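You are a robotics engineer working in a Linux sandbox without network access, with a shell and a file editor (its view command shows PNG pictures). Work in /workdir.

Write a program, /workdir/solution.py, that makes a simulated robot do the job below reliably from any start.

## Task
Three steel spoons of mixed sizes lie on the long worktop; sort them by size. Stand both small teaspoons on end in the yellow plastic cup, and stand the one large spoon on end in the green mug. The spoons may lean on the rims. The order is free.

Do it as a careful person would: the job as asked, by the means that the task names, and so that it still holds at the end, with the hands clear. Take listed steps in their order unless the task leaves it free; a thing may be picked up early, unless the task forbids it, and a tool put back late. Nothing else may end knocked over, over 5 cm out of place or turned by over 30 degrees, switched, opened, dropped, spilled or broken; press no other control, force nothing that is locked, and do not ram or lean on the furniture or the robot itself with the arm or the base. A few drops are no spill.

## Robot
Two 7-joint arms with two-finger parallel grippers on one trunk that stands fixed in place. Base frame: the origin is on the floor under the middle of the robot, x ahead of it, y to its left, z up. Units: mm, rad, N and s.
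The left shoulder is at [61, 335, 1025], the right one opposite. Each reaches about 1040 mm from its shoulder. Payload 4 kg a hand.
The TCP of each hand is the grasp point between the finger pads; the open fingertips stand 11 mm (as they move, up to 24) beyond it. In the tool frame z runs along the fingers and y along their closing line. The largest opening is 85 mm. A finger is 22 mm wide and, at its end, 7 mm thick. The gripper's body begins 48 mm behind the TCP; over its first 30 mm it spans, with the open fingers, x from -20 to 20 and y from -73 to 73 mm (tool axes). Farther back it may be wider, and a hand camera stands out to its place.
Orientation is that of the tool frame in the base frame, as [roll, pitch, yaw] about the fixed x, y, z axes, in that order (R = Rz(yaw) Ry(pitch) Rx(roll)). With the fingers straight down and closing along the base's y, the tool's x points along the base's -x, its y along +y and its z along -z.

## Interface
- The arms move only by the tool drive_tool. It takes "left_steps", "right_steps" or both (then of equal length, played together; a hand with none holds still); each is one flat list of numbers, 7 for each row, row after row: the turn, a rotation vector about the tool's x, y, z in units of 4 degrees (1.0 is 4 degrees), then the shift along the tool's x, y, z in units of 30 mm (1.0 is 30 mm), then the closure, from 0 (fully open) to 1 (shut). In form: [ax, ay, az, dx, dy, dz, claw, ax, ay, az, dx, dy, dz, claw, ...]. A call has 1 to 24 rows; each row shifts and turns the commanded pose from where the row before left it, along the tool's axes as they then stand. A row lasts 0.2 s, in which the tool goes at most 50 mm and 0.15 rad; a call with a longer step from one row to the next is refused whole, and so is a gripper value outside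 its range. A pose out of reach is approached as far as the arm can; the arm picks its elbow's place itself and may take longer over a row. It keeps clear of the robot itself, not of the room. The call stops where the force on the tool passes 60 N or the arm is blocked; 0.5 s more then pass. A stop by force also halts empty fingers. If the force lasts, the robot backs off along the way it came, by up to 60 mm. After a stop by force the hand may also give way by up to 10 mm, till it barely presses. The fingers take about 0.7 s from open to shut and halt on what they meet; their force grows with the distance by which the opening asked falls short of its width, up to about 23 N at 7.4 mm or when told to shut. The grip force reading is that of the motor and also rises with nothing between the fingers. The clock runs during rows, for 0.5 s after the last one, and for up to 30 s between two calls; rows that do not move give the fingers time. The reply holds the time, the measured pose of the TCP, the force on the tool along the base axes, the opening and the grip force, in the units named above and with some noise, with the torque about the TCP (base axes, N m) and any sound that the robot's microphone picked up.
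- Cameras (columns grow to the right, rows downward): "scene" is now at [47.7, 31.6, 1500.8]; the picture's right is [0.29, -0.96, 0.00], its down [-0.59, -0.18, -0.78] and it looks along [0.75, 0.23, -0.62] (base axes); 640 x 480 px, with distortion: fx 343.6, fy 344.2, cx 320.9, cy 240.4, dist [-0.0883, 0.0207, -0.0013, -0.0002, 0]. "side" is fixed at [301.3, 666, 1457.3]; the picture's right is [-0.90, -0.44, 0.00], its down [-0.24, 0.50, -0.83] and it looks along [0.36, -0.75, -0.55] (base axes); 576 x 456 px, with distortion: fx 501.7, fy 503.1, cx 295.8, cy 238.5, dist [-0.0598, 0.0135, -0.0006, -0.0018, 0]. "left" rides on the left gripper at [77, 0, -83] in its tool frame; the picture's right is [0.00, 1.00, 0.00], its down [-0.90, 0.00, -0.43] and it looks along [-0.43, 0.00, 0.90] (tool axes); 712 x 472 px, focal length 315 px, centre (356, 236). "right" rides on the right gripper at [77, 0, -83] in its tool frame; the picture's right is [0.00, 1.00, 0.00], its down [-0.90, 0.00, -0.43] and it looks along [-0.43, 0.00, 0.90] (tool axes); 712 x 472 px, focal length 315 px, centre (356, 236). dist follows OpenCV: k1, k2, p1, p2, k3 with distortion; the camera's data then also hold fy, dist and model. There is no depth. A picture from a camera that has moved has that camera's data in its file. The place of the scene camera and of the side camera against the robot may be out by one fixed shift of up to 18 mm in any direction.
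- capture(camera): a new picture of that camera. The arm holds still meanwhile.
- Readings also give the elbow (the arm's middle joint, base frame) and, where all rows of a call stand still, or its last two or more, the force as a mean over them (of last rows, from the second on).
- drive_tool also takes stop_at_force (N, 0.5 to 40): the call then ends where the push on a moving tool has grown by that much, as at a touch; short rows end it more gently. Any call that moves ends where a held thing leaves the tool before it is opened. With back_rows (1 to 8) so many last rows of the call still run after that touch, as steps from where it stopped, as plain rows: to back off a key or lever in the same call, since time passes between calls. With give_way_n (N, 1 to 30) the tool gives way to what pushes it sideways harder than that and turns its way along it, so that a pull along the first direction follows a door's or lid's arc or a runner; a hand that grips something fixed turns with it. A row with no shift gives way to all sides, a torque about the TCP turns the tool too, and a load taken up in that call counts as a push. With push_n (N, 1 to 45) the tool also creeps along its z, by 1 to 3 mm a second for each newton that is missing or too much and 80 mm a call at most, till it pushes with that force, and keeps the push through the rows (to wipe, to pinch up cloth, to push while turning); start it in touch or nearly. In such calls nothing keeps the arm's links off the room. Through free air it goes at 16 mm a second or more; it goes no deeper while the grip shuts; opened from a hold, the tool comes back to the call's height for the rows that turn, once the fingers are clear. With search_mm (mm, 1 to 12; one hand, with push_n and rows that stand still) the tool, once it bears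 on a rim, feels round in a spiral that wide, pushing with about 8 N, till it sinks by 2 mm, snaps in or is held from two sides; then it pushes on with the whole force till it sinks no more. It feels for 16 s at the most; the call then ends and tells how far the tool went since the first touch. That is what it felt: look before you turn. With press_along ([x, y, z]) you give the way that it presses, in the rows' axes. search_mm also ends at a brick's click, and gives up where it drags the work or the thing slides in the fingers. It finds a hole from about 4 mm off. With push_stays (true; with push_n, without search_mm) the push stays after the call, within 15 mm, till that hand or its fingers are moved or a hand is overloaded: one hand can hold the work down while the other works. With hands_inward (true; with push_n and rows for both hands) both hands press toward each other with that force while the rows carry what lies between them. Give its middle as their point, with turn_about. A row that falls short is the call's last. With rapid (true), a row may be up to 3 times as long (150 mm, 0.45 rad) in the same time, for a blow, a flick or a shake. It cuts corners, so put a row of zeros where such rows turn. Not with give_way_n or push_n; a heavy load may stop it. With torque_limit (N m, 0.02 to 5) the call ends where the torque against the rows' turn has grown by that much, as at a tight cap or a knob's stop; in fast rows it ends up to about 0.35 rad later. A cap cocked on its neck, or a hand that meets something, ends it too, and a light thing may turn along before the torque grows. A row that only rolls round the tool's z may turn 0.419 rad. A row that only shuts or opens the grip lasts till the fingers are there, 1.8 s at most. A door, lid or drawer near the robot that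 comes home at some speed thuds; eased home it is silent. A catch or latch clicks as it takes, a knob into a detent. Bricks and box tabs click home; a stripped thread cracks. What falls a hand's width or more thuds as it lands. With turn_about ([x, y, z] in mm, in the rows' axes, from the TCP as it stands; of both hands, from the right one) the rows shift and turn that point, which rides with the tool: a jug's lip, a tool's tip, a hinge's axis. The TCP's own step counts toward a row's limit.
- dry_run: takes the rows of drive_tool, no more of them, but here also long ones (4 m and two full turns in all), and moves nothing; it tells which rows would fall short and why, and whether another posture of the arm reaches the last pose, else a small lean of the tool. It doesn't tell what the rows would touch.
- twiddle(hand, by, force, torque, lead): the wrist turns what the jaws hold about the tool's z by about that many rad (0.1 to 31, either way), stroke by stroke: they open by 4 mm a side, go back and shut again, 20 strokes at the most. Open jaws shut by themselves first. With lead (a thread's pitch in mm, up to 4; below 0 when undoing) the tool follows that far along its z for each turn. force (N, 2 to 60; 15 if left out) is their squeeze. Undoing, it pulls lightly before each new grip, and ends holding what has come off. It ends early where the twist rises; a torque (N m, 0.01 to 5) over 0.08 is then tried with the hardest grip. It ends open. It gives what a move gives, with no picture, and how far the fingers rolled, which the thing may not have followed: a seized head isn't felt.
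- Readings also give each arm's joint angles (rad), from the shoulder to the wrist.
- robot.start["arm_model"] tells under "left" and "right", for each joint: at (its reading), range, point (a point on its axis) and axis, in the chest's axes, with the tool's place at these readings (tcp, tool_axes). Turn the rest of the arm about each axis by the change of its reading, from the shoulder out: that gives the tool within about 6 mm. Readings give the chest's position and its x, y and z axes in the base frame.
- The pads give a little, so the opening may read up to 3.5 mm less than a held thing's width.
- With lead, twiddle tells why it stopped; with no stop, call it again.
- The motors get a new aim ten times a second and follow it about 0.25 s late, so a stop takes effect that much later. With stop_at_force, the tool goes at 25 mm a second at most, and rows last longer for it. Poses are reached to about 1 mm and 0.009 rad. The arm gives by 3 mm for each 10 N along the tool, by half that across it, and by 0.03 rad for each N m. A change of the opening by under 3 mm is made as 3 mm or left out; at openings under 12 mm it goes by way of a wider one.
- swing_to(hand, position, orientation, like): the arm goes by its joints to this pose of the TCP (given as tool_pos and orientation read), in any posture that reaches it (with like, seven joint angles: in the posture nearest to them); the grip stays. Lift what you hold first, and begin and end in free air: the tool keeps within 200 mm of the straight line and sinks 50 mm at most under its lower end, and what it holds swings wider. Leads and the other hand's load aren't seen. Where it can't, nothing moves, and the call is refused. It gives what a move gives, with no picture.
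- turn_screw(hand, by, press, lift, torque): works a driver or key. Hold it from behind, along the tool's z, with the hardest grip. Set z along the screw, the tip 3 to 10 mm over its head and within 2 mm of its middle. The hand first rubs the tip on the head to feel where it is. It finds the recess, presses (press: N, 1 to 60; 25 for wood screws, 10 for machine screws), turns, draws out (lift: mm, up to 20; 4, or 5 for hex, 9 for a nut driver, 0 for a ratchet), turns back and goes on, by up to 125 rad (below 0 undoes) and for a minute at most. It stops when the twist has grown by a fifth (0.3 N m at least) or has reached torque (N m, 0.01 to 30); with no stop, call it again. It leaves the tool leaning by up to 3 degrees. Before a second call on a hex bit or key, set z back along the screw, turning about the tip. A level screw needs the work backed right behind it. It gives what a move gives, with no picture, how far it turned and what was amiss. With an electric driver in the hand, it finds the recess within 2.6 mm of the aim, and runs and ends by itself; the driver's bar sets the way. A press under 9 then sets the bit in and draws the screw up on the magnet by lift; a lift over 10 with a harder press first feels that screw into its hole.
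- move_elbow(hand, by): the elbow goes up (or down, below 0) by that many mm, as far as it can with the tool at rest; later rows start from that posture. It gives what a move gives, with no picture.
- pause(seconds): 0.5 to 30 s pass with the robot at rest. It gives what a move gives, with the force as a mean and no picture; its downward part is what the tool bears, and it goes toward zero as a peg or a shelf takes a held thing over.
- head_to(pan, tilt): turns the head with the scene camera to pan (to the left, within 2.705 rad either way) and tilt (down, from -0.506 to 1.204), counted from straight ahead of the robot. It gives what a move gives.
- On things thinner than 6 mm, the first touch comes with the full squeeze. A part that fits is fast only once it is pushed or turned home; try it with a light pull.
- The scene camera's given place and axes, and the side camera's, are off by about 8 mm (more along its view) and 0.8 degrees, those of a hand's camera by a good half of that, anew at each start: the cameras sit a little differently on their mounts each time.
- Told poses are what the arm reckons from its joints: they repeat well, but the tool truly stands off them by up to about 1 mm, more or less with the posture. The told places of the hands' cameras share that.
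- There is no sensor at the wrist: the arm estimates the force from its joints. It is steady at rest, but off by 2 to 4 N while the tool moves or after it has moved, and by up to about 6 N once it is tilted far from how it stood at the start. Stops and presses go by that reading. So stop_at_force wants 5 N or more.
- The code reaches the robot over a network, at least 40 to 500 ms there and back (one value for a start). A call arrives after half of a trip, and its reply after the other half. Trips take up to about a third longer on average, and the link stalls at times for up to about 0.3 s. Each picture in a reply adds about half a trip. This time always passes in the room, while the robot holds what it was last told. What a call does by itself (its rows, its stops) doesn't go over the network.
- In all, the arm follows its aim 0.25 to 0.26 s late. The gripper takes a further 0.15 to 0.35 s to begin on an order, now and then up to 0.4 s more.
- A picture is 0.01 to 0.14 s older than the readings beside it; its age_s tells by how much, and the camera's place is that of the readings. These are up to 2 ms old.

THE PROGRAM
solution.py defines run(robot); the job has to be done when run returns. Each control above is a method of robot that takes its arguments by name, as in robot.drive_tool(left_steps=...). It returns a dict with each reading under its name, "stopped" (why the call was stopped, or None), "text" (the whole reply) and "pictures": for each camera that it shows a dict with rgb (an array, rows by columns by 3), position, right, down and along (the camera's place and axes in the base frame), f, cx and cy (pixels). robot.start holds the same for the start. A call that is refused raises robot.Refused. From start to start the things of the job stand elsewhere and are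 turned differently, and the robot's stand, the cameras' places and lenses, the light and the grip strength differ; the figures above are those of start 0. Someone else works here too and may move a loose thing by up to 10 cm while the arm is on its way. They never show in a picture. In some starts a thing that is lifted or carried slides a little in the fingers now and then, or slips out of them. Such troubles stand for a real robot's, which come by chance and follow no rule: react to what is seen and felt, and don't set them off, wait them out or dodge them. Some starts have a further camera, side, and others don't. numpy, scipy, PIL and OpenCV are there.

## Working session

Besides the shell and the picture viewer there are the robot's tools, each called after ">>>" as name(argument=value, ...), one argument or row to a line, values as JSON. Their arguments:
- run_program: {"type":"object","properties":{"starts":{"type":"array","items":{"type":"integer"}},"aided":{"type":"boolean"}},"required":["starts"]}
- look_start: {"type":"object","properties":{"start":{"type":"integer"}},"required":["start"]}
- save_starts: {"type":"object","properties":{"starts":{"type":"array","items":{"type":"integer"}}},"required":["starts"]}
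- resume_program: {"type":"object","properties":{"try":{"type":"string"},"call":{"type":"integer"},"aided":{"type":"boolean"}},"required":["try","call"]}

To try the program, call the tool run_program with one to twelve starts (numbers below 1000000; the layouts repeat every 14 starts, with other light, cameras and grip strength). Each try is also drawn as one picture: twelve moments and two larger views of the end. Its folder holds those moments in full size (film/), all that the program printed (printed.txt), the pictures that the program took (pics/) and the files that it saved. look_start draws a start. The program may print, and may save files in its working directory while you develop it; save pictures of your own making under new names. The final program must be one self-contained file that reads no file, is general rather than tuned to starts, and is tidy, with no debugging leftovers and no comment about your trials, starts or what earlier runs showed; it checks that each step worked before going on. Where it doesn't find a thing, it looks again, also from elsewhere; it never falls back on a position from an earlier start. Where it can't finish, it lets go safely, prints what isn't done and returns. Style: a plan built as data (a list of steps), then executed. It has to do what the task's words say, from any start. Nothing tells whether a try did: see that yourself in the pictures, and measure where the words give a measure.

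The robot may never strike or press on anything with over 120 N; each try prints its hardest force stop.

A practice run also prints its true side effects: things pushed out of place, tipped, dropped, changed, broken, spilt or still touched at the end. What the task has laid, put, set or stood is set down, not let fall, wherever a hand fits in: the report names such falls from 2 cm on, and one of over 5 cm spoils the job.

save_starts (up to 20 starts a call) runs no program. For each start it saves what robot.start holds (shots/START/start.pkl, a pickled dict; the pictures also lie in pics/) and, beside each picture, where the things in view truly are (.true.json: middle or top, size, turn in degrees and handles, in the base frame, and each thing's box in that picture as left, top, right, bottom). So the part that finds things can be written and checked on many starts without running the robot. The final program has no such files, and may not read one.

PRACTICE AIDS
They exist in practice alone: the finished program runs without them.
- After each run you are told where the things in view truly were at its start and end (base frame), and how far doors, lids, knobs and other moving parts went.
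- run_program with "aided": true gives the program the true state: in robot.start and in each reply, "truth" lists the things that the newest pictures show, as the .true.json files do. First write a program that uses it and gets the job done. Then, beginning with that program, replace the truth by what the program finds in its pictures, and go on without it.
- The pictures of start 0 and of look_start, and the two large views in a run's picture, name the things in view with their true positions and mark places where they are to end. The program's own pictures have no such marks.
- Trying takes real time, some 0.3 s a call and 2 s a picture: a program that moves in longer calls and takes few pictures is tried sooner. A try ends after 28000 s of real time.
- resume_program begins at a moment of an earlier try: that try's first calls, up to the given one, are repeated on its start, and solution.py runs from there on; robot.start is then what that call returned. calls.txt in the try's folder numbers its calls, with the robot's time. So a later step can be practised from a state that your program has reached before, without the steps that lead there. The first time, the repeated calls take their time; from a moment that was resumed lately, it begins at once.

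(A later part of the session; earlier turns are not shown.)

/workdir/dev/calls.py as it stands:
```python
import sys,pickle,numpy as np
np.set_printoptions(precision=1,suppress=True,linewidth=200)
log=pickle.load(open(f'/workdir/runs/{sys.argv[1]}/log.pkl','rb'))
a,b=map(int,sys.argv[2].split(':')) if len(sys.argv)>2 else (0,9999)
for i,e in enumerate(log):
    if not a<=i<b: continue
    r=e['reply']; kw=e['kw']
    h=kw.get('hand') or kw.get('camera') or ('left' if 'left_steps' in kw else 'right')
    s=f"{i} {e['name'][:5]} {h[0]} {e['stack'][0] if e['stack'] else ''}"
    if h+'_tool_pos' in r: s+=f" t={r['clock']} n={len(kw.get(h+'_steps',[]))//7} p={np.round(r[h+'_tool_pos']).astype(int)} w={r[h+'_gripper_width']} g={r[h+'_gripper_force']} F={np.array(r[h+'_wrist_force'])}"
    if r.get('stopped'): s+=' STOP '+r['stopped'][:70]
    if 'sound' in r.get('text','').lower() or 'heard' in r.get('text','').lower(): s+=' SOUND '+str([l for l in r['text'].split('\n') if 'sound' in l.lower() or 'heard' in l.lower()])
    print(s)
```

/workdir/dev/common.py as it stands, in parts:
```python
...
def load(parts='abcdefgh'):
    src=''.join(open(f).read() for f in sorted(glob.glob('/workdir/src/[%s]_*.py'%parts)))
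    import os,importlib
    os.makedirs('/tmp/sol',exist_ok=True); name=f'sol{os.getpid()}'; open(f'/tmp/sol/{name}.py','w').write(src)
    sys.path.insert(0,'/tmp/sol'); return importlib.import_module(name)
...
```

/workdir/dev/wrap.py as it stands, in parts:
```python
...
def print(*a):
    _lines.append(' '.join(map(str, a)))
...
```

>>> run_program(
  starts=[15,17,19,22,26,27],
  aided=true,
)

```text
start 15: the program ran to its end; ended at 1440 s after 417 calls; force stops 0; side effects: teaspoon was dropped, not set down; picture: runs/013_start15/film.png
truly, at the start (base frame, mm): teaspoon middle [703.0, 197.0, 797.0], turned 149.0 degrees; plastic cup middle [842.0, 53.0, 840.0], turned -168.0 degrees; spoon middle [752.0, -24.0, 799.0], turned -98.0 degrees; mug middle [902.0, -170.0, 837.0], turned -142.0 degrees; teaspoon middle [691.0, -363.0, 797.0], turned 42.0 degrees
truly, at the end (base frame, mm): teaspoon middle [916.0, 140.0, 798.0], turned -145.0 degrees; plastic cup middle [838.0, 50.0, 840.0], turned -178.0 degrees; spoon middle [752.0, -24.0, 799.0], turned -98.0 degrees; mug middle [902.0, -170.0, 837.0], turned -142.0 degrees; teaspoon middle [882.0, -78.0, 797.0], turned 148.0 degrees
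truly, parts that move: corner cupboard door turns from 0 (shut) to 80 (open) degrees: 0 at the start, 0 to 0 on the way, 0 at the end; kitchen scale tare button slides from 0 (shut) to 2 (open) mm: -0 at the start, -0 to -0 on the way, -0 at the end; top drawer slides from 0 (shut) to 400 (open) mm: 0 at the start, 0 to 0 on the way, 0 at the end; middle drawer slides from 0 (shut) to 400 (open) mm: 0 at the start, 0 to 0 on the way, 0 at the end
Giving up: a move of the right arm was refused: it found no way there; | Not done: 0 of 2 teaspoon(s) in the yellow cup. | Not done: 0 of 1 large spoon(s) in the green mug. 10 retries

start 17: the program ran to its end; ended at 428 s after 123 calls; force stops 0; side effects: none; picture: runs/013_start17/film.png
truly, at the start (base frame, mm): teaspoon middle [737.0, 180.0, 797.0], turned -16.0 degrees; plastic cup middle [885.0, 14.0, 840.0], turned -6.0 degrees; spoon middle [767.0, -127.0, 799.0], turned 52.0 degrees; mug middle [978.0, -160.0, 837.0], turned -156.0 degrees; teaspoon middle [711.0, -323.0, 797.0], turned -49.0 degrees
truly, at the end (base frame, mm): teaspoon middle [912.0, 45.0, 797.0], turned 153.0 degrees; plastic cup middle [885.0, 14.0, 840.0], turned -6.0 degrees; spoon middle [767.0, -127.0, 799.0], turned 52.0 degrees; mug middle [978.0, -160.0, 837.0], turned -156.0 degrees; teaspoon middle [832.0, -184.0, 797.0], turned -111.0 degrees
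truly, parts that move: filter cupboard door turns from 0 (shut) to 88 (open) degrees: 0 at the start, 0 to 0 on the way, 0 at the end; corner cupboard door turns from 0 (shut) to 80 (open) degrees: 0 at the start, 0 to 0 on the way, 0 at the end; top drawer slides from 0 (shut) to 400 (open) mm: 0 at the start, 0 to 0 on the way, 0 at the end
Giving up: a move of the right arm was refused: it found no way there; | Not done: 0 of 2 teaspoon(s) in the yellow cup. | Not done: 0 of 1 large spoon(s) in the green mug. 3 retries

start 19: the program ran to its end; ended at 1060 s after 327 calls; force stops 0; side effects: none; picture: runs/013_start19/film.png
truly, at the start (base frame, mm): teaspoon middle [773.0, 146.0, 797.0], turned 126.0 degrees; plastic cup middle [941.0, -42.0, 840.0], turned -172.0 degrees; spoon middle [755.0, -92.0, 799.0], turned 77.0 degrees; mug middle [881.0, -210.0, 837.0], turned -96.0 degrees; teaspoon middle [756.0, -420.0, 797.0], turned -95.0 degrees
truly, at the end (base frame, mm): teaspoon middle [908.0, -138.0, 798.0], turned 172.0 degrees; plastic cup middle [941.0, -42.0, 840.0], turned -172.0 degrees; spoon middle [909.0, -188.0, 872.0], turned -172.0 degrees; mug middle [881.0, -210.0, 837.0], turned -96.0 degrees; teaspoon middle [958.0, -50.0, 860.0], turned 160.0 degrees
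truly, parts that move: corner cupboard door turns from 0 (shut) to 80 (open) degrees: 0 at the start, 0 to 0 on the way, 0 at the end; filter cupboard door turns from 0 (shut) to 88 (open) degrees: 0 at the start, 0 to 0 on the way, 0 at the end; top drawer slides from 0 (shut) to 400 (open) mm: 0 at the start, 0 to 0 on the way, 0 at the end; kitchen scale tare button slides from 0 (shut) to 2 (open) mm: -0 at the start, -0 to -0 on the way, -0 at the end; middle drawer slides from 0 (shut) to 400 (open) mm: 0 at the start, 0 to 0 on the way, 0 at the end
Not done: 1 of 2 teaspoon(s) in the yellow cup. 5 retries

start 22: the program ran to its end; ended at 671 s after 229 calls; force stops 0; side effects: none; picture: runs/013_start22/film.png
truly, at the start (base frame, mm): teaspoon middle [696.0, 367.0, 797.0], turned -99.0 degrees; plastic cup middle [807.0, 49.0, 840.0], turned -4.0 degrees; spoon middle [730.0, -101.0, 799.0], turned -81.0 degrees; mug middle [880.0, -240.0, 837.0], turned 179.0 degrees; teaspoon middle [716.0, -311.0, 797.0], turned 157.0 degrees
truly, at the end (base frame, mm): teaspoon middle [828.0, 38.0, 862.0], turned 146.0 degrees; plastic cup middle [807.0, 49.0, 840.0], turned -5.0 degrees; spoon middle [814.0, -185.0, 799.0], turned -175.0 degrees; mug middle [880.0, -240.0, 837.0], turned 179.0 degrees; teaspoon middle [822.0, 57.0, 859.0], turned -157.0 degrees
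truly, parts that move: top drawer slides from 0 (shut) to 400 (open) mm: 0 at the start, 0 to 0 on the way, 0 at the end; middle drawer slides from 0 (shut) to 400 (open) mm: 0 at the start, 0 to 0 on the way, 0 at the end; kitchen scale tare button slides from 0 (shut) to 2 (open) mm: -0 at the start, -0 to -0 on the way, -0 at the end; kettle lid turns from 0 (shut) to 82 (open) degrees: -0 at the start, -0 to -0 on the way, -0 at the end; kettle switch turns from 0 (shut) to 14 (open) degrees: 0 at the start, 0 to 0 on the way, 0 at the end; filter cupboard door turns from 0 (shut) to 88 (open) degrees: 0 at the start, 0 to 0 on the way, 0 at the end
Giving up: a move of the right arm was refused: it found no way there; | Not done: 0 of 1 large spoon(s) in the green mug. 3 retries

start 26: the program ran to its end; ended at 1009 s after 329 calls; force stops 0; side effects: teaspoon was dropped, not set down; picture: runs/013_start26/film.png
truly, at the start (base frame, mm): teaspoon middle [707.0, 356.0, 797.0], turned 153.0 degrees; plastic cup middle [892.0, 99.0, 840.0], turned 158.0 degrees; spoon middle [695.0, 78.0, 799.0], turned -29.0 degrees; mug middle [817.0, -58.0, 837.0], turned -93.0 degrees; teaspoon middle [718.0, -240.0, 797.0], turned 166.0 degrees
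truly, at the end (base frame, mm): teaspoon middle [969.0, 187.0, 797.0], turned -140.0 degrees; plastic cup middle [892.0, 99.0, 840.0], turned 158.0 degrees; spoon middle [851.0, -56.0, 881.0], turned 158.0 degrees; mug middle [817.0, -58.0, 837.0], turned -93.0 degrees; teaspoon middle [909.0, 94.0, 860.0], turned 164.0 degrees
truly, parts that move: filter cupboard door turns from 0 (shut) to 88 (open) degrees: 0 at the start, 0 to 0 on the way, 0 at the end; kettle switch turns from 0 (shut) to 14 (open) degrees: 0 at the start, 0 to 0 on the way, 0 at the end; corner cupboard door turns from 0 (shut) to 80 (open) degrees: 0 at the start, 0 to 0 on the way, 0 at the end; top drawer slides from 0 (shut) to 400 (open) mm: 0 at the start, 0 to 0 on the way, 0 at the end; kitchen scale tare button slides from 0 (shut) to 2 (open) mm: -0 at the start, -0 to -0 on the way, -0 at the end; middle drawer slides from 0 (shut) to 400 (open) mm: 0 at the start, 0 to 0 on the way, 0 at the end
Not done: 1 of 2 teaspoon(s) in the yellow cup. 4 retries

start 27: the program ran to its end; ended at 915 s after 308 calls; force stops 0; side effects: none; picture: runs/013_start27/film.png
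truly, at the start (base frame, mm): teaspoon middle [750.0, 375.0, 797.0], turned -131.0 degrees; plastic cup middle [839.0, 39.0, 840.0], turned -70.0 degrees; spoon middle [742.0, 43.0, 799.0], turned 97.0 degrees; mug middle [853.0, -182.0, 837.0], turned -142.0 degrees; teaspoon middle [697.0, -410.0, 797.0], turned -38.0 degrees
truly, at the end (base frame, mm): teaspoon middle [894.0, 69.0, 797.0], turned 159.0 degrees; plastic cup middle [839.0, 38.0, 840.0], turned -69.0 degrees; spoon middle [894.0, -167.0, 873.0], turned -166.0 degrees; mug middle [853.0, -182.0, 837.0], turned -141.0 degrees; teaspoon middle [853.0, 48.0, 859.0], turned -158.0 degrees
truly, parts that move: top drawer slides from 0 (shut) to 400 (open) mm: 0 at the start, 0 to 0 on the way, 0 at the end; corner cupboard door turns from 0 (shut) to 80 (open) degrees: 0 at the start, 0 to 0 on the way, 0 at the end; kitchen scale tare button slides from 0 (shut) to 2 (open) mm: -0 at the start, -0 to -0 on the way, -0 at the end; filter cupboard door turns from 0 (shut) to 88 (open) degrees: 0 at the start, 0 to 0 on the way, 0 at the end; middle drawer slides from 0 (shut) to 400 (open) mm: 0 at the start, 0 to 0 on the way, 0 at the end; kettle lid turns from 0 (shut) to 82 (open) degrees: -0 at the start, -0 to -0 on the way, -0 at the end
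Not done: 1 of 2 teaspoon(s) in the yellow cup. 4 retries
```

```bash
cd /workdir; for s in 15 17 19; do echo "=== $s"; grep -v "LOCATE\|^AIM .* [01]\.[6-9]\|^AIM .* 1\.\|^HOLD\|^PINCH" runs/013_start$s/debug.txt | cut -c1-230; done
```

```text
=== 15
SURVEY [('lar', 751, -24, 0, 0.97), ('tea', 691, -361, 0, 0.94), ('tea', 702, 197, 0, 0.87)]
PLAN teaspoon stand right [ 691. -361.  801.] [20. -0.]
WAY 31 26.0 [724.  94. 914.]
INJECTED carry [699.4 -13.8 809.4] [704.  72. 914.]
Trying again with a teaspoon: the spoon slipped out.
SURVEY [('tea', 736, 57, 0, 0.91), ('tea', 703, 197, 0, 0.89), ('lar', 751, -25, 0, 0.84)]
PLAN teaspoon shift left [736.  57. 801.] [-18.   0.]
WAY 10 0.0 [692.  66. 827.]
PLAN teaspoon stand left [693.  73. 801.] [20. -0.]
WAY 22 -20.0 [787. -22. 938.]
Trying again with a teaspoon: the spoon slipped out.
SURVEY [('lar', 751, -24, 0, 0.93), ('tea', 694, 75, 0, 0.87), ('tea', 702, 198, 0, 0.8)]
PLAN teaspoon stand left [694.  75. 801.] [20. -0.]
WAY 21 -20.0 [789. -22. 938.]
INJECTED carry [665.8  12.  808.4] [789. -22. 938.]
Trying again with a teaspoon: the spoon slipped out.
SURVEY [('lar', 751, -24, 0, 0.93), ('tea', 702, 198, 0, 0.82), ('tea', 881, -80, 1, 0.72)]
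PLAN teaspoon shift left [702. 198. 801.] [ 0. -0.]
WAY 7 0.0 [701. 328. 825.]
PLAN teaspoon stand left [707. 317. 801.] [20. -0.]
WAY 18 -20.0 [717. 202. 914.]
Trying again with a teaspoon: the spoon slipped out.
SURVEY [('lar', 751, -24, 0, 0.93), ('tea', 769, 196, 0, 0.92), ('tea', 880, -80, 1, 0.72)]
PLAN teaspoon shift left [769. 196. 801.] [-9.  0.]
WAY 7 0.0 [709. 283. 826.]
PLAN teaspoon stand left [710. 276. 801.] [20. -0.]
WAY 19 -20.0 [727. 198. 914.]
INJECTED hover [717.5 202.5 808.7] [ 846.   52. 1013.]
Trying again with a teaspoon: the spoon slipped out.
SURVEY [('lar', 751, -25, 0, 0.95), ('tea', 881, -80, 3, 0.71), ('teaF', 917, 143, 0, 0.64)]
SURVEY [('lar', 751, -25, 0, 0.95), ('tea', 881, -79, 0, 0.95), ('tea', 918, 144, 0, 0.74)]
PLAN teaspoon shift left [881. -79. 798.] [-36.   0.]
WAY 14 0.0 [689.  80. 826.]
Trying again with a teaspoon: a finger met something above the worktop.
SURVEY [('lar', 751, -24, 0, 0.93), ('tea', 881, -80, 2, 0.7), ('teaF', 917, 144, 0, 0.65)]
SURVEY [('tea', 881, -78, 0, 0.97), ('lar', 751, -24, 0, 0.93), ('teaF', 916, 141, 0, 0.85), ('teaF', 919, 145, 0, 0.73)]
PLAN teaspoon shift right [881. -78. 798.] [-27.   0.]
WAY 16 0.0 [ 700. -253.  827.]
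Trying again with a teaspoon: a finger met something above the worktop.
SURVEY [('lar', 751, -24, 0, 0.93), ('tea', 881, -81, 3, 0.7), ('teaF', 916, 143, 0, 0.66)]
SURVEY [('tea', 880, -78, 0, 0.94), ('lar', 751, -24, 0, 0.93), ('teaF', 916, 142, 0, 0.77), ('larF', 917, 144, 11, 0.73)]
PLAN teaspoon shift right [880. -78. 799.] [-36.   0.]
WAY 16 0.0 [ 697. -280.  826.]
Trying again with a teaspoon: a finger met something above the worktop.
SURVEY [('lar', 751, -24, 0, 0.93), ('tea', 882, -80, 4, 0.71), ('teaF', 917, 143, 0, 0.65)]
SURVEY [('tea', 881, -78, 0, 0.96), ('lar', 751, -24, 0, 0.93), ('teaF', 917, 142, 0, 0.84), ('teaF', 919, 145, 0, 0.75)]
PLAN teaspoon shift left [881. -78. 797.] [-45.   0.]
WAY 16 0.0 [695. 120. 825.]
Trying again with a teaspoon: a finger met something above the worktop.
SURVEY [('lar', 751, -24, 0, 0.94), ('tea', 880, -79, 2, 0.71), ('teaF', 917, 143, 0, 0.66)]
PLAN teaspoon shift left [880. -79. 798.] [-36.   0.]
WAY 14 0.0 [707. 101. 827.]
Trying again with a teaspoon: a finger met something above the worktop.
Giving up: a move of the right arm was refused: it found no way there; nothing moved.
Not done: 0 of 2 teaspoon(s) in the yellow cup.
Not done: 0 of 1 large spoon(s) in the green mug.
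=== 17
SURVEY [('lar', 768, -125, 0, 0.88), ('tea', 711, -323, 0, 0.81), ('tea', 738, 180, 0, 0.78)]
PLAN teaspoon stand right [ 711. -323.  800.] [20. -0.]
WAY 24 23.0 [ 764. -207.  913.]
AIM 18 0.04 [-2.6  6.3  0. ]
Trying again with a teaspoon: the spoon is not where it was.
SURVEY [('lar', 768, -125, 0, 0.88), ('tea', 727, -414, 0, 0.78), ('tea', 738, 180, 0, 0.76)]
PLAN teaspoon stand right [ 727. -414.  800.] [20. -0.]
WAY 24 23.0 [ 839. -137.  913.]
INJECTED carry [ 770.7 -466.3  805.3] [ 799. -189.  908.]
Trying again with a teaspoon: the spoon slipped out.
SURVEY [('tea', 832, -184, 0, 0.9), ('lar', 768, -125, 0, 0.87), ('tea', 738, 180, 0, 0.78)]
PLAN teaspoon stand left [738. 180. 800.] [20. -0.]
WAY 33 -21.0 [771. 163. 913.]
INJECTED hover [763.4 164.7 809.4] [ 842.   73. 1013.]
Trying again with a teaspoon: the spoon slipped out.
Giving up: a move of the right arm was refused: it found no way there; nothing moved.
Not done: 0 of 2 teaspoon(s) in the yellow cup.
Not done: 0 of 1 large spoon(s) in the green mug.
=== 19
SURVEY [('lar', 755, -90, 0, 0.84), ('tea', 756, -423, 0, 0.8), ('tea', 773, 147, 0, 0.75)]
PLAN teaspoon stand right [ 756. -423.  800.] [20. -0.]
WAY 25 18.0 [848.  56. 937.]
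INJECTED carry [ 748.7 -492.2  804.2] [850.  21. 909.]
Trying again with a teaspoon: the spoon slipped out.
SURVEY [('tea', 773, 147, 0, 0.79), ('lar', 755, -91, 0, 0.78)]
SURVEY [('tea', 773, 147, 0, 0.79), ('lar', 755, -91, 0, 0.78), ('tea', 911, 10, 0, 0.77)]
PLAN teaspoon shift left [773. 147. 800.] [-9.  0.]
WAY 8 0.0 [754. 293. 825.]
AIM 18 0.01 [ 3.7 -3.5  0. ]
Trying again with a teaspoon: the spoon is not where it was.
SURVEY [('tea', 858, 186, 0, 0.79), ('lar', 755, -91, 0, 0.78)]
SURVEY [('tea', 858, 186, 0, 1.07), ('tea', 911, 10, 0, 0.87), ('lar', 755, -91, 0, 0.78)]
PLAN teaspoon shift left [858. 186. 800.] [-27.   0.]
WAY 7 0.0 [737. 321. 826.]
PLAN teaspoon stand left [736. 306. 800.] [20. -0.]
WAY 21 -23.0 [809. -90. 913.]
INJECTED hover [801.9 -86.  808.5] [847. -77. 972.]
Trying again with a teaspoon: the spoon slipped out.
SURVEY [('lar', 755, -90, 0, 0.79)]
SURVEY [('tea', 911, 10, 0, 0.84), ('lar', 755, -90, 0, 0.79), ('teaF', 908, -138, 0, 0.77)]
PLAN teaspoon drag left [911.  10. 800.] [-24.  45.]
WAY 10 0.0 [741. 164. 828.]
SUNK [  1.7  -1.6 -10.9] [-2.6, 0.8, 9.6]
Trying again with a teaspoon: the left arm fell short.
SURVEY [('lar', 755, -91, 0, 0.78), ('tea', 789, 191, 0, 0.75)]
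SURVEY [('lar', 755, -91, 0, 0.78), ('tea', 789, 191, 0, 0.75), ('teaF', 908, -138, 0, 0.73)]
PLAN teaspoon shift left [789. 191. 800.] [-18.   0.]
WAY 9 0.0 [732. 321. 826.]
PLAN teaspoon stand left [730. 332. 800.] [20. -0.]
WAY 26 -23.0 [783. 176. 913.]
INJECTED carry [740.7 263.7 803.7] [766. 220. 912.]
Trying again with a teaspoon: the spoon slipped out.
SURVEY [('lar', 755, -90, 0, 0.79), ('tea', 834, 260, 0, 0.68)]
SURVEY [('tea', 834, 259, 0, 1.01), ('lar', 755, -90, 0, 0.79), ('teaF', 907, -138, 0, 0.74)]
PLAN teaspoon shift left [834. 259. 800.] [-18.   0.]
WAY 12 0.0 [735. 289. 826.]
PLAN teaspoon stand left [736. 303. 800.] [20. -0.]
WAY 26 -23.0 [787. 163. 913.]
HANG 0.49 0.49 [0. 2.]
LOWER 0.6 7.9
CONFIRM 0.72 336.0
PLAN large spoon stand right [755. -90. 804.] [20. -0.]
WAY 24 9.0 [ 788. -333.  924.]
HANG 0.7 0.7 [0. 0.]
LOWER 0.5 8.6
CONFIRM 0.47 12.0
SURVEY []
SURVEY [('teaF', 908, -138, 0, 0.8)]
Not done: 1 of 2 teaspoon(s) in the yellow cup.
Done: 1 of 1 large spoon(s) in the green mug.
```

```bash
cd /workdir && for s in 22 26 27; do echo "=== $s"; grep -v "LOCATE\|^AIM .* [01]\.[6-9]\|^AIM .* 1\.\|^HOLD\|^PINCH" runs/013_start$s/debug.txt | cut -c1-230; done
```

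```text
=== 22
SURVEY [('lar', 728, -103, 0, 0.92), ('tea', 694, 365, 0, 0.85), ('tea', 714, -312, 0, 0.8)]
PLAN teaspoon stand left [694. 365. 801.] [20. -0.]
WAY 23 -21.0 [707. 188. 914.]
HANG 0.25 0.25 [0. 0.]
INJECTED lower [798.2  50.  908.9] [806.  47. 977.]
Trying again with a teaspoon: the spoon slipped out.
SURVEY [('lar', 728, -102, 0, 0.94), ('tea', 714, -311, 0, 0.76)]
SURVEY [('lar', 728, -102, 0, 0.94), ('tea', 714, -311, 0, 0.76)]
SURVEY [('lar', 728, -102, 0, 0.94), ('tea', 714, -312, 0, 0.85)]
FELL IN? 0.72
PLAN teaspoon shift right [ 714. -312.  801.] [ 0. -0.]
WAY 8 0.0 [ 715. -282.  825.]
PLAN teaspoon stand right [ 716. -292.  801.] [20. -0.]
WAY 23 27.0 [ 774. -117.  938.]
HANG 0.53 0.53 [3. 0.]
LOWER 0.2 8.4
CONFIRM 0.62 28.0
PLAN large spoon shift right [ 728. -102.  805.] [-9.  0.]
WAY 3 0.0 [ 716. -156.  826.]
PLAN large spoon stand right [ 711. -146.  805.] [20. -0.]
WAY 24 6.0 [ 722. -163.  925.]
INJECTED hover [ 706.4 -165.3  809.9] [ 833. -210. 1023.]
Trying again with a large spoon: the spoon slipped out.
SURVEY [('lar', 924, -176, 0, 0.73)]
PLAN large spoon drag left [ 924. -176.  805.] [-40.  40.]
WAY 7 0.0 [ 725. -173.  831.]
AIM 50 0.54 [1.7 6.5 0. ]
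SUNK [  1.4  -0.  -17.9] [-3.7, 2.7, 9.2]
Trying again with a large spoon: the left arm fell short.
Giving up: a move of the right arm was refused: it found no way there; nothing moved.
Done: 2 of 2 teaspoon(s) in the yellow cup.
Not done: 0 of 1 large spoon(s) in the green mug.
=== 26
SURVEY [('tea', 716, -239, 0, 0.79), ('lar', 694, 77, 0, 0.78), ('tea', 706, 354, 0, 0.69)]
PLAN teaspoon shift right [ 716. -239.  802.] [ 0. -0.]
WAY 9 0.0 [ 713. -248.  825.]
PLAN teaspoon stand right [ 715. -256.  802.] [20. -0.]
WAY 30 28.0 [729. 200. 915.]
AIM 18 0.06 [-4. -4.  0.]
Trying again with a teaspoon: the spoon is not where it was.
SURVEY [('tea', 775, -321, 0, 0.85), ('lar', 694, 77, 0, 0.77), ('tea', 707, 354, 0, 0.7)]
PLAN teaspoon shift right [ 775. -321.  802.] [-9.  0.]
WAY 3 0.0 [ 735. -316.  827.]
PLAN teaspoon stand right [ 735. -323.  802.] [20. -0.]
WAY 32 28.0 [733. 194. 915.]
INJECTED carry [692.4 148.1 812.7] [742. 186. 906.]
Trying again with a teaspoon: the spoon slipped out.
SURVEY [('tea', 765, 189, 0, 0.78), ('lar', 694, 77, 0, 0.77), ('tea', 707, 354, 0, 0.69)]
PLAN teaspoon shift left [765. 189. 802.] [-9.  0.]
WAY 9 0.0 [702. 222. 827.]
PLAN teaspoon stand left [705. 227. 802.] [20. -0.]
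WAY 21 -16.0 [743. 270. 915.]
HANG 0.41 0.35 [-3.  4.]
LOWER 0.6 8.0
CONFIRM 0.59 344.0
PLAN teaspoon shift left [707. 354. 802.] [ 0. -0.]
WAY 7 0.0 [705. 485. 825.]
PLAN teaspoon stand left [713. 477. 802.] [20. -0.]
WAY 18 -16.0 [746. 280. 915.]
INJECTED carry [691.  543.3 811.7] [745. 280. 915.]
Trying again with a teaspoon: the spoon slipped out.
SURVEY [('tea', 821, 256, 0, 0.88), ('lar', 693, 78, 0, 0.77)]
PLAN teaspoon shift left [821. 256. 802.] [-18.   0.]
WAY 8 0.0 [698. 366. 828.]
PLAN teaspoon stand left [701. 356. 802.] [20. -0.]
WAY 18 -16.0 [736. 296. 915.]
INJECTED hover [727.3 298.4 811.8] [ 875.  117. 1039.]
Trying again with a teaspoon: the spoon slipped out.
SURVEY [('lar', 694, 77, 0, 0.77), ('tea', 967, 186, 0, 0.64)]
SURVEY [('lar', 694, 77, 0, 0.77), ('tea', 968, 186, 0, 0.74)]
PLAN large spoon stand left [694.  77. 805.] [20. -0.]
WAY 33 -26.0 [ 728. -161.  926.]
HANG 0.55 0.54 [-6.  4.]
LOWER 0.5 8.8
CONFIRM 0.43 344.0
SURVEY [('tea', 968, 186, 0, 0.64)]
SURVEY [('tea', 968, 187, 0, 0.75)]
Not done: 1 of 2 teaspoon(s) in the yellow cup.
Done: 1 of 1 large spoon(s) in the green mug.
=== 27
SURVEY [('tea', 750, 374, 0, 1.0), ('lar', 742, 44, 0, 0.96), ('tea', 698, -412, 0, 0.72)]
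PLAN teaspoon stand right [ 698. -412.  800.] [20. -0.]
WAY 25 26.0 [ 711. -135.  913.]
INJECTED carry [ 750.5 -453.7  803.9] [ 711. -152.  913.]
Trying again with a teaspoon: the spoon slipped out.
SURVEY [('tea', 766, -120, 0, 0.99), ('tea', 750, 374, 0, 0.99), ('lar', 742, 43, 0, 0.97)]
PLAN teaspoon shift right [ 766. -120.  800.] [-9.  0.]
WAY 6 0.0 [ 706. -227.  825.]
AIM 18 0.01 [-7.5 -5.9  0. ]
Trying again with a teaspoon: the spoon is not where it was.
SURVEY [('tea', 750, 374, 0, 1.0), ('lar', 742, 43, 0, 0.97), ('tea', 708, -189, 0, 0.95)]
PLAN teaspoon shift left [750. 374. 800.] [ 0. -0.]
WAY 5 0.0 [708. 302. 824.]
PLAN teaspoon stand left [708. 314. 800.] [20. -0.]
WAY 23 -21.0 [721. 197. 913.]
INJECTED carry [696.3 243.5 806.5] [721. 198. 914.]
Trying again with a teaspoon: the spoon slipped out.
SURVEY [('lar', 742, 43, 0, 0.98), ('tea', 708, -190, 0, 0.96), ('tea', 801, 167, 0, 0.84)]
PLAN teaspoon shift right [ 708. -190.  800.] [ 0. -0.]
WAY 4 0.0 [ 708. -260.  824.]
PLAN teaspoon stand right [ 709. -251.  800.] [20. -0.]
WAY 18 26.0 [ 723. -134.  913.]
HANG 0.48 0.46 [-9.  0.]
LOWER 0.5 7.9
CONFIRM 0.69 24.0
PLAN teaspoon shift left [801. 167. 800.] [-9.  0.]
WAY 8 0.0 [699. 315. 825.]
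PLAN teaspoon stand left [701. 305. 800.] [20. -0.]
WAY 18 -21.0 [713. 212. 913.]
INJECTED hover [704.  215.  808.9] [ 796.  100. 1038.]
Trying again with a teaspoon: the spoon slipped out.
SURVEY [('lar', 742, 43, 0, 0.98), ('tea', 894, 68, 0, 0.76)]
PLAN large spoon shift left [742.  43. 804.] [-36.   0.]
WAY 3 0.0 [702.  66. 826.]
PLAN large spoon stand right [702.  39. 804.] [20. -0.]
WAY 24 11.0 [ 735. -301.  924.]
HANG 0.63 0.63 [0. 4.]
LOWER 1.6 8.9
CONFIRM 0.49 12.0
SURVEY [('tea', 894, 68, 0, 0.75)]
Not done: 1 of 2 teaspoon(s) in the yellow cup.
Done: 1 of 1 large spoon(s) in the green mug.
```

```bash
cd /workdir && python3 - <<'E'
import pickle,numpy as np
np.set_printoptions(precision=2,suppress=True,linewidth=200)
for s in (17,22,15):
    log=pickle.load(open(f'runs/013_start{s}/log.pkl','rb')); print('==',s)
    sw=[(i,e) for i,e in enumerate(log) if e['name']=='swing_to' and e['kw']['hand']=='right']
    for i,e in (sw if s==17 else sw[-9:]): print(i,e['stack'][:2],np.round(e['kw']['position']),np.array(e['kw']['like']),np.array(e['reply']['right_joint angles']))
    for i,e in list(enumerate(log))[-4:]: print('   last',i,e['name'],e['kw'].get('hand'),e['stack'][:3],e['reply'].get('left_tool_pos'),e['reply'].get('right_tool_pos'),e['reply'].get('right_joint angles'),e['reply'].get('left_joint angles'))
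E
tail -5 runs/013_start17/calls.txt | cut -c1-400
```

```text
== 17
1 ['park', 'tour'] [ 580. -330. 1080.] [-1.28  0.53 -1.    2.14 -1.62  0.61  2.51] [-1.25  0.5  -0.94  2.14 -1.62  0.65  2.51]
12 ['tour', 'survey'] [ 660. -400. 1060.] [ 0.03  0.42  0.1   1.38  0.16  0.93 -0.46] [ 0.05  0.41  0.12  1.39  0.14  0.92 -0.45]
14 ['tour', 'survey'] [ 690. -290. 1050.] [ 0.02  0.54 -0.03  1.18 -0.03  1.08  0.14] [ 0.01  0.54 -0.06  1.18 -0.01  1.08  0.12]
16 ['tour', 'survey'] [ 660. -160. 1060.] [ 0.    0.51 -0.19  1.26 -0.26  1.02  0.82] [-0.01  0.51 -0.22  1.26 -0.25  1.02  0.81]
18 ['tour', 'survey'] [ 740.  -50. 1060.] [ 0.65  0.68  0.22  1.06  0.28  0.87 -0.72] [ 0.65  0.68  0.23  1.06  0.28  0.88 -0.72]
20 ['tour', 'survey'] [ 580. -330. 1080.] [-1.28  0.53 -1.    2.14 -1.62  0.61  2.51] [-1.24  0.5  -0.93  2.14 -1.62  0.66  2.5 ]
23 ['approach', 'stand'] [ 614. -303. 1026.] [ 0.31  0.48  0.16  1.36  0.25  1.14 -1.12] [ 0.32  0.47  0.17  1.37  0.24  1.13 -1.11]
32 ['withdraw', 'abandon'] [ 580. -330. 1080.] [-1.28  0.53 -1.    2.14 -1.62  0.61  2.51] [-1.24  0.5  -0.94  2.13 -1.62  0.65  2.5 ]
43 ['tour', 'survey'] [ 660. -400. 1060.] [ 0.03  0.42  0.1   1.38  0.16  0.93 -0.46] [ 0.06  0.42  0.13  1.38  0.14  0.92 -0.44]
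45 ['tour', 'survey'] [ 690. -290. 1050.] [ 0.02  0.54 -0.03  1.18 -0.03  1.08  0.14] [ 0.02  0.54 -0.03  1.18 -0.03  1.08  0.14]
47 ['tour', 'survey'] [ 660. -160. 1060.] [ 0.    0.51 -0.19  1.26 -0.26  1.02  0.82] [-0.01  0.52 -0.21  1.26 -0.25  1.02  0.81]
49 ['tour', 'survey'] [ 740.  -50. 1060.] [ 0.65  0.68  0.22  1.06  0.28  0.87 -0.72] [ 0.65  0.67  0.23  1.06  0.28  0.87 -0.72]
51 ['tour', 'survey'] [ 580. -330. 1080.] [-1.28  0.53 -1.    2.14 -1.62  0.61  2.51] [-1.24  0.5  -0.93  2.14 -1.62  0.66  2.5 ]
54 ['approach', 'stand'] [ 630. -382. 1026.] [ 0.14  0.49  0.15  1.34  0.23  1.11 -0.97] [ 0.17  0.49  0.18  1.33  0.21  1.11 -0.96]
69 ['withdraw', 'abandon'] [ 580. -330. 1080.] [-1.28  0.53 -1.    2.14 -1.62  0.61  2.51] [-1.24  0.5  -0.93  2.14 -1.63  0.66  2.5 ]
80 ['tour', 'survey'] [ 660. -400. 1060.] [ 0.03  0.42  0.1   1.38  0.16  0.93 -0.46] [ 0.04  0.42  0.12  1.38  0.14  0.93 -0.44]
82 ['tour', 'survey'] [ 690. -290. 1050.] [ 0.02  0.54 -0.03  1.18 -0.03  1.08  0.14] [ 0.    0.54 -0.06  1.17 -0.01  1.08  0.13]
84 ['tour', 'survey'] [ 660. -160. 1060.] [ 0.    0.51 -0.19  1.26 -0.26  1.02  0.82] [-0.01  0.51 -0.21  1.26 -0.25  1.02  0.81]
86 ['tour', 'survey'] [ 740.  -50. 1060.] [ 0.65  0.68  0.22  1.06  0.28  0.87 -0.72] [ 0.65  0.67  0.23  1.06  0.28  0.87 -0.72]
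88 ['tour', 'survey'] [ 580. -330. 1080.] [-1.28  0.53 -1.    2.14 -1.62  0.61  2.51] [-1.24  0.5  -0.94  2.14 -1.63  0.66  2.5 ]
   last 116 swing_to left ['tour', 'survey', 'stand'] [739.8, 49.4, 1059.7] [579.8, -330.0, 1079.7] [-1.239, 0.497, -0.932, 2.14, -1.628, 0.658, 2.503] [0.654, 0.677, 0.234, 1.059, 0.276, 0.878, -0.719]
   last 117 capture None ['tour', 'survey', 'stand'] None None None None
   last 118 swing_to left ['tour', 'survey', 'stand'] [579.5, 330.0, 1079.8] [579.8, -330.0, 1079.7] [-1.239, 0.496, -0.932, 2.14, -1.628, 0.66, 2.503] [-1.244, 0.506, -0.937, 2.136, -1.62, 0.66, 2.505]
   last 119 capture None ['tour', 'survey', 'stand'] None None None None
== 22
184 ['tour', 'survey'] [ 690. -290. 1050.] [ 0.02  0.54 -0.03  1.18 -0.03  1.08  0.14] [ 0.01  0.54 -0.05  1.18 -0.02  1.08  0.13]
186 ['tour', 'survey'] [ 660. -160. 1060.] [ 0.    0.51 -0.19  1.26 -0.26  1.02  0.82] [-0.01  0.51 -0.21  1.26 -0.26  1.01  0.82]
188 ['tour', 'survey'] [ 740.  -50. 1060.] [ 0.65  0.67  0.22  1.06  0.28  0.87 -0.72] [ 0.65  0.68  0.24  1.06  0.28  0.88 -0.71]
190 ['tour', 'survey'] [ 580. -330. 1080.] [-1.28  0.53 -1.01  2.14 -1.62  0.61  2.51] [-1.25  0.51 -0.94  2.13 -1.61  0.65  2.49]
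217 ['tour', 'survey'] [ 660. -400. 1060.] [ 0.03  0.42  0.1   1.38  0.16  0.93 -0.46] [ 0.05  0.42  0.12  1.38  0.14  0.94 -0.44]
219 ['tour', 'survey'] [ 690. -290. 1050.] [ 0.02  0.54 -0.03  1.18 -0.03  1.08  0.14] [ 0.03  0.54 -0.03  1.18 -0.03  1.08  0.14]
221 ['tour', 'survey'] [ 660. -160. 1060.] [ 0.    0.51 -0.19  1.26 -0.26  1.02  0.82] [-0.01  0.51 -0.22  1.26 -0.24  1.02  0.81]
223 ['tour', 'survey'] [ 740.  -50. 1060.] [ 0.65  0.67  0.22  1.06  0.28  0.87 -0.72] [ 0.65  0.68  0.23  1.06  0.28  0.88 -0.71]
225 ['park'] [ 580. -330. 1080.] [-1.28  0.53 -1.01  2.14 -1.62  0.61  2.51] [-1.24  0.5  -0.94  2.13 -1.61  0.66  2.48]
   last 222 capture None ['tour', 'survey', 'stand'] None None None None
   last 223 swing_to right ['tour', 'survey', 'stand'] [579.9, 330.2, 1080.1] [740.2, -49.9, 1060.0] [0.651, 0.677, 0.229, 1.056, 0.278, 0.88, -0.71] [-1.244, 0.503, -0.937, 2.135, -1.613, 0.658, 2.496]
   last 224 capture None ['tour', 'survey', 'stand'] None None None None
   last 225 swing_to right ['park'] [579.9, 330.1, 1080.1] [580.4, -330.0, 1079.8] [-1.241, 0.501, -0.935, 2.133, -1.607, 0.656, 2.485] [-1.243, 0.503, -0.937, 2.135, -1.613, 0.658, 2.496]
== 15
351 ['tour', 'survey'] [ 690. -290. 1050.] [ 0.02  0.54 -0.03  1.18 -0.03  1.08  0.14] [ 0.01  0.54 -0.06  1.18 -0.01  1.07  0.12]
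353 ['tour', 'survey'] [ 660. -160. 1060.] [-0.    0.51 -0.19  1.26 -0.26  1.02  0.82] [-0.01  0.51 -0.21  1.26 -0.25  1.01  0.81]
355 ['tour', 'survey'] [ 740.  -50. 1060.] [ 0.65  0.67  0.22  1.06  0.28  0.87 -0.72] [ 0.65  0.68  0.22  1.06  0.28  0.88 -0.71]
357 ['tour', 'survey'] [ 580. -330. 1080.] [-1.28  0.53 -1.    2.14 -1.62  0.61  2.51] [-1.25  0.5  -0.94  2.13 -1.61  0.65  2.5 ]
381 ['tour', 'survey'] [ 660. -400. 1060.] [ 0.03  0.42  0.1   1.38  0.16  0.93 -0.46] [ 0.05  0.42  0.12  1.38  0.14  0.93 -0.45]
383 ['tour', 'survey'] [ 690. -290. 1050.] [ 0.02  0.54 -0.03  1.18 -0.03  1.08  0.14] [ 0.02  0.54 -0.03  1.18 -0.03  1.08  0.14]
385 ['tour', 'survey'] [ 660. -160. 1060.] [-0.    0.51 -0.19  1.26 -0.26  1.02  0.82] [-0.02  0.52 -0.23  1.26 -0.24  1.02  0.81]
387 ['tour', 'survey'] [ 740.  -50. 1060.] [ 0.65  0.67  0.22  1.06  0.28  0.87 -0.72] [ 0.66  0.68  0.24  1.06  0.28  0.88 -0.72]
389 ['tour', 'survey'] [ 580. -330. 1080.] [-1.28  0.53 -1.    2.14 -1.62  0.61  2.51] [-1.24  0.5  -0.94  2.14 -1.62  0.66  2.5 ]
   last 409 swing_to left ['tour', 'survey', 'stand'] [740.0, 50.5, 1060.0] [579.6, -329.7, 1079.8] [-1.243, 0.503, -0.935, 2.136, -1.616, 0.66, 2.496] [0.646, 0.675, 0.22, 1.059, 0.284, 0.878, -0.716]
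   last 410 capture None ['tour', 'survey', 'stand'] None None None None
   last 411 swing_to left ['tour', 'survey', 'stand'] [580.6, 329.7, 1080.2] [579.6, -329.7, 1079.8] [-1.241, 0.503, -0.935, 2.136, -1.616, 0.66, 2.496] [-1.237, 0.496, -0.934, 2.136, -1.623, 0.656, 2.498]
   last 412 capture None ['tour', 'survey', 'stand'] None None None None
118 411.2 s capture
119 416.6 s swing_to
120 416.8 s capture
121 427.1 s swing_to
122 427.3 s capture
```

```bash
cd /workdir && for s in 19 22; do python3 dev/calls.py 013_start$s | grep -A1 -B1 " drag " | cut -c1-200; done; python3 - <<'E'
import pickle
log=pickle.load(open('/workdir/runs/013_start19/log.pkl','rb'))
for e in log:
    if e['stack'] and e['stack'][0]=='drag': print({k:v for k,v in e['kw'].items() if 'steps' not in k}, e['reply']['left_orientation'], e['reply']['text'].split('head pan')[1][20:500])
E
```

```text
152 captu l look
153 drive l drag t=562.2 n=2 p=[853 -13 877] w=0.0 g=28.3 F=[ 0.3  0.5 -1.6]
154 drive l drag t=564.1 n=6 p=[862 -15 828] w=0.0 g=28.9 F=[ 0.  -1.8  1.1]
155 drive l drag t=566.8 n=10 p=[863 -17 817] w=0.0 g=28.8 F=[-2.6  0.8  9.6]
156 drive l drag t=571.0 n=18 p=[746 161 817] w=0.0 g=28.6 F=[ 0.4 -4.4  8.4]
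157 drive l drag t=572.2 n=3 p=[739 168 848] w=0.0 g=28.9 F=[ 1.7 -0.8 -2.9]
158 drive l abandon t=573.7 n=2 p=[739 168 848] w=24.1 g=0.1 F=[ 1.4 -0.9 -3.1]
198 captu l look
199 drive l drag t=585.2 n=2 p=[ 838 -168  880] w=0.0 g=30.6 F=[0.3 1.8 0.3]
200 drive l drag t=587.1 n=5 p=[ 845 -172  831] w=0.0 g=30.8 F=[-0.6  1.7 -0.4]
201 drive l drag t=589.8 n=10 p=[ 846 -173  813] w=0.0 g=28.1 F=[-3.7  2.7  9.2]
202 drive l drag t=592.9 n=12 p=[ 731 -173  812] w=0.0 g=28.2 F=[3.6 1.2 8.8]
203 drive l drag t=594.2 n=3 p=[ 720 -173  848] w=0.0 g=30.8 F=[-0.1  0.8 -1.9]
204 drive l abandon t=596.0 n=2 p=[ 720 -173  848] w=24.1 g=0.1 F=[-0.2  1.  -1.6]
{} [3.14, -0.962, -0.358] 56]
{} [3.142, -0.958, -0.349] 56]
{'push_n': 10.0, 'press_along': [-0.8180428907109558, 0.00023428822283097506, 0.5751571733589799]} [3.139, -0.974, -0.349] 56]
{'push_n': 10.0, 'press_along': [-0.8271403063563266, -0.0014570579526133054, 0.5619935858912313]} [-3.131, -0.965, -0.375] 56]
{} [-3.141, -0.936, -0.349] 56]
```

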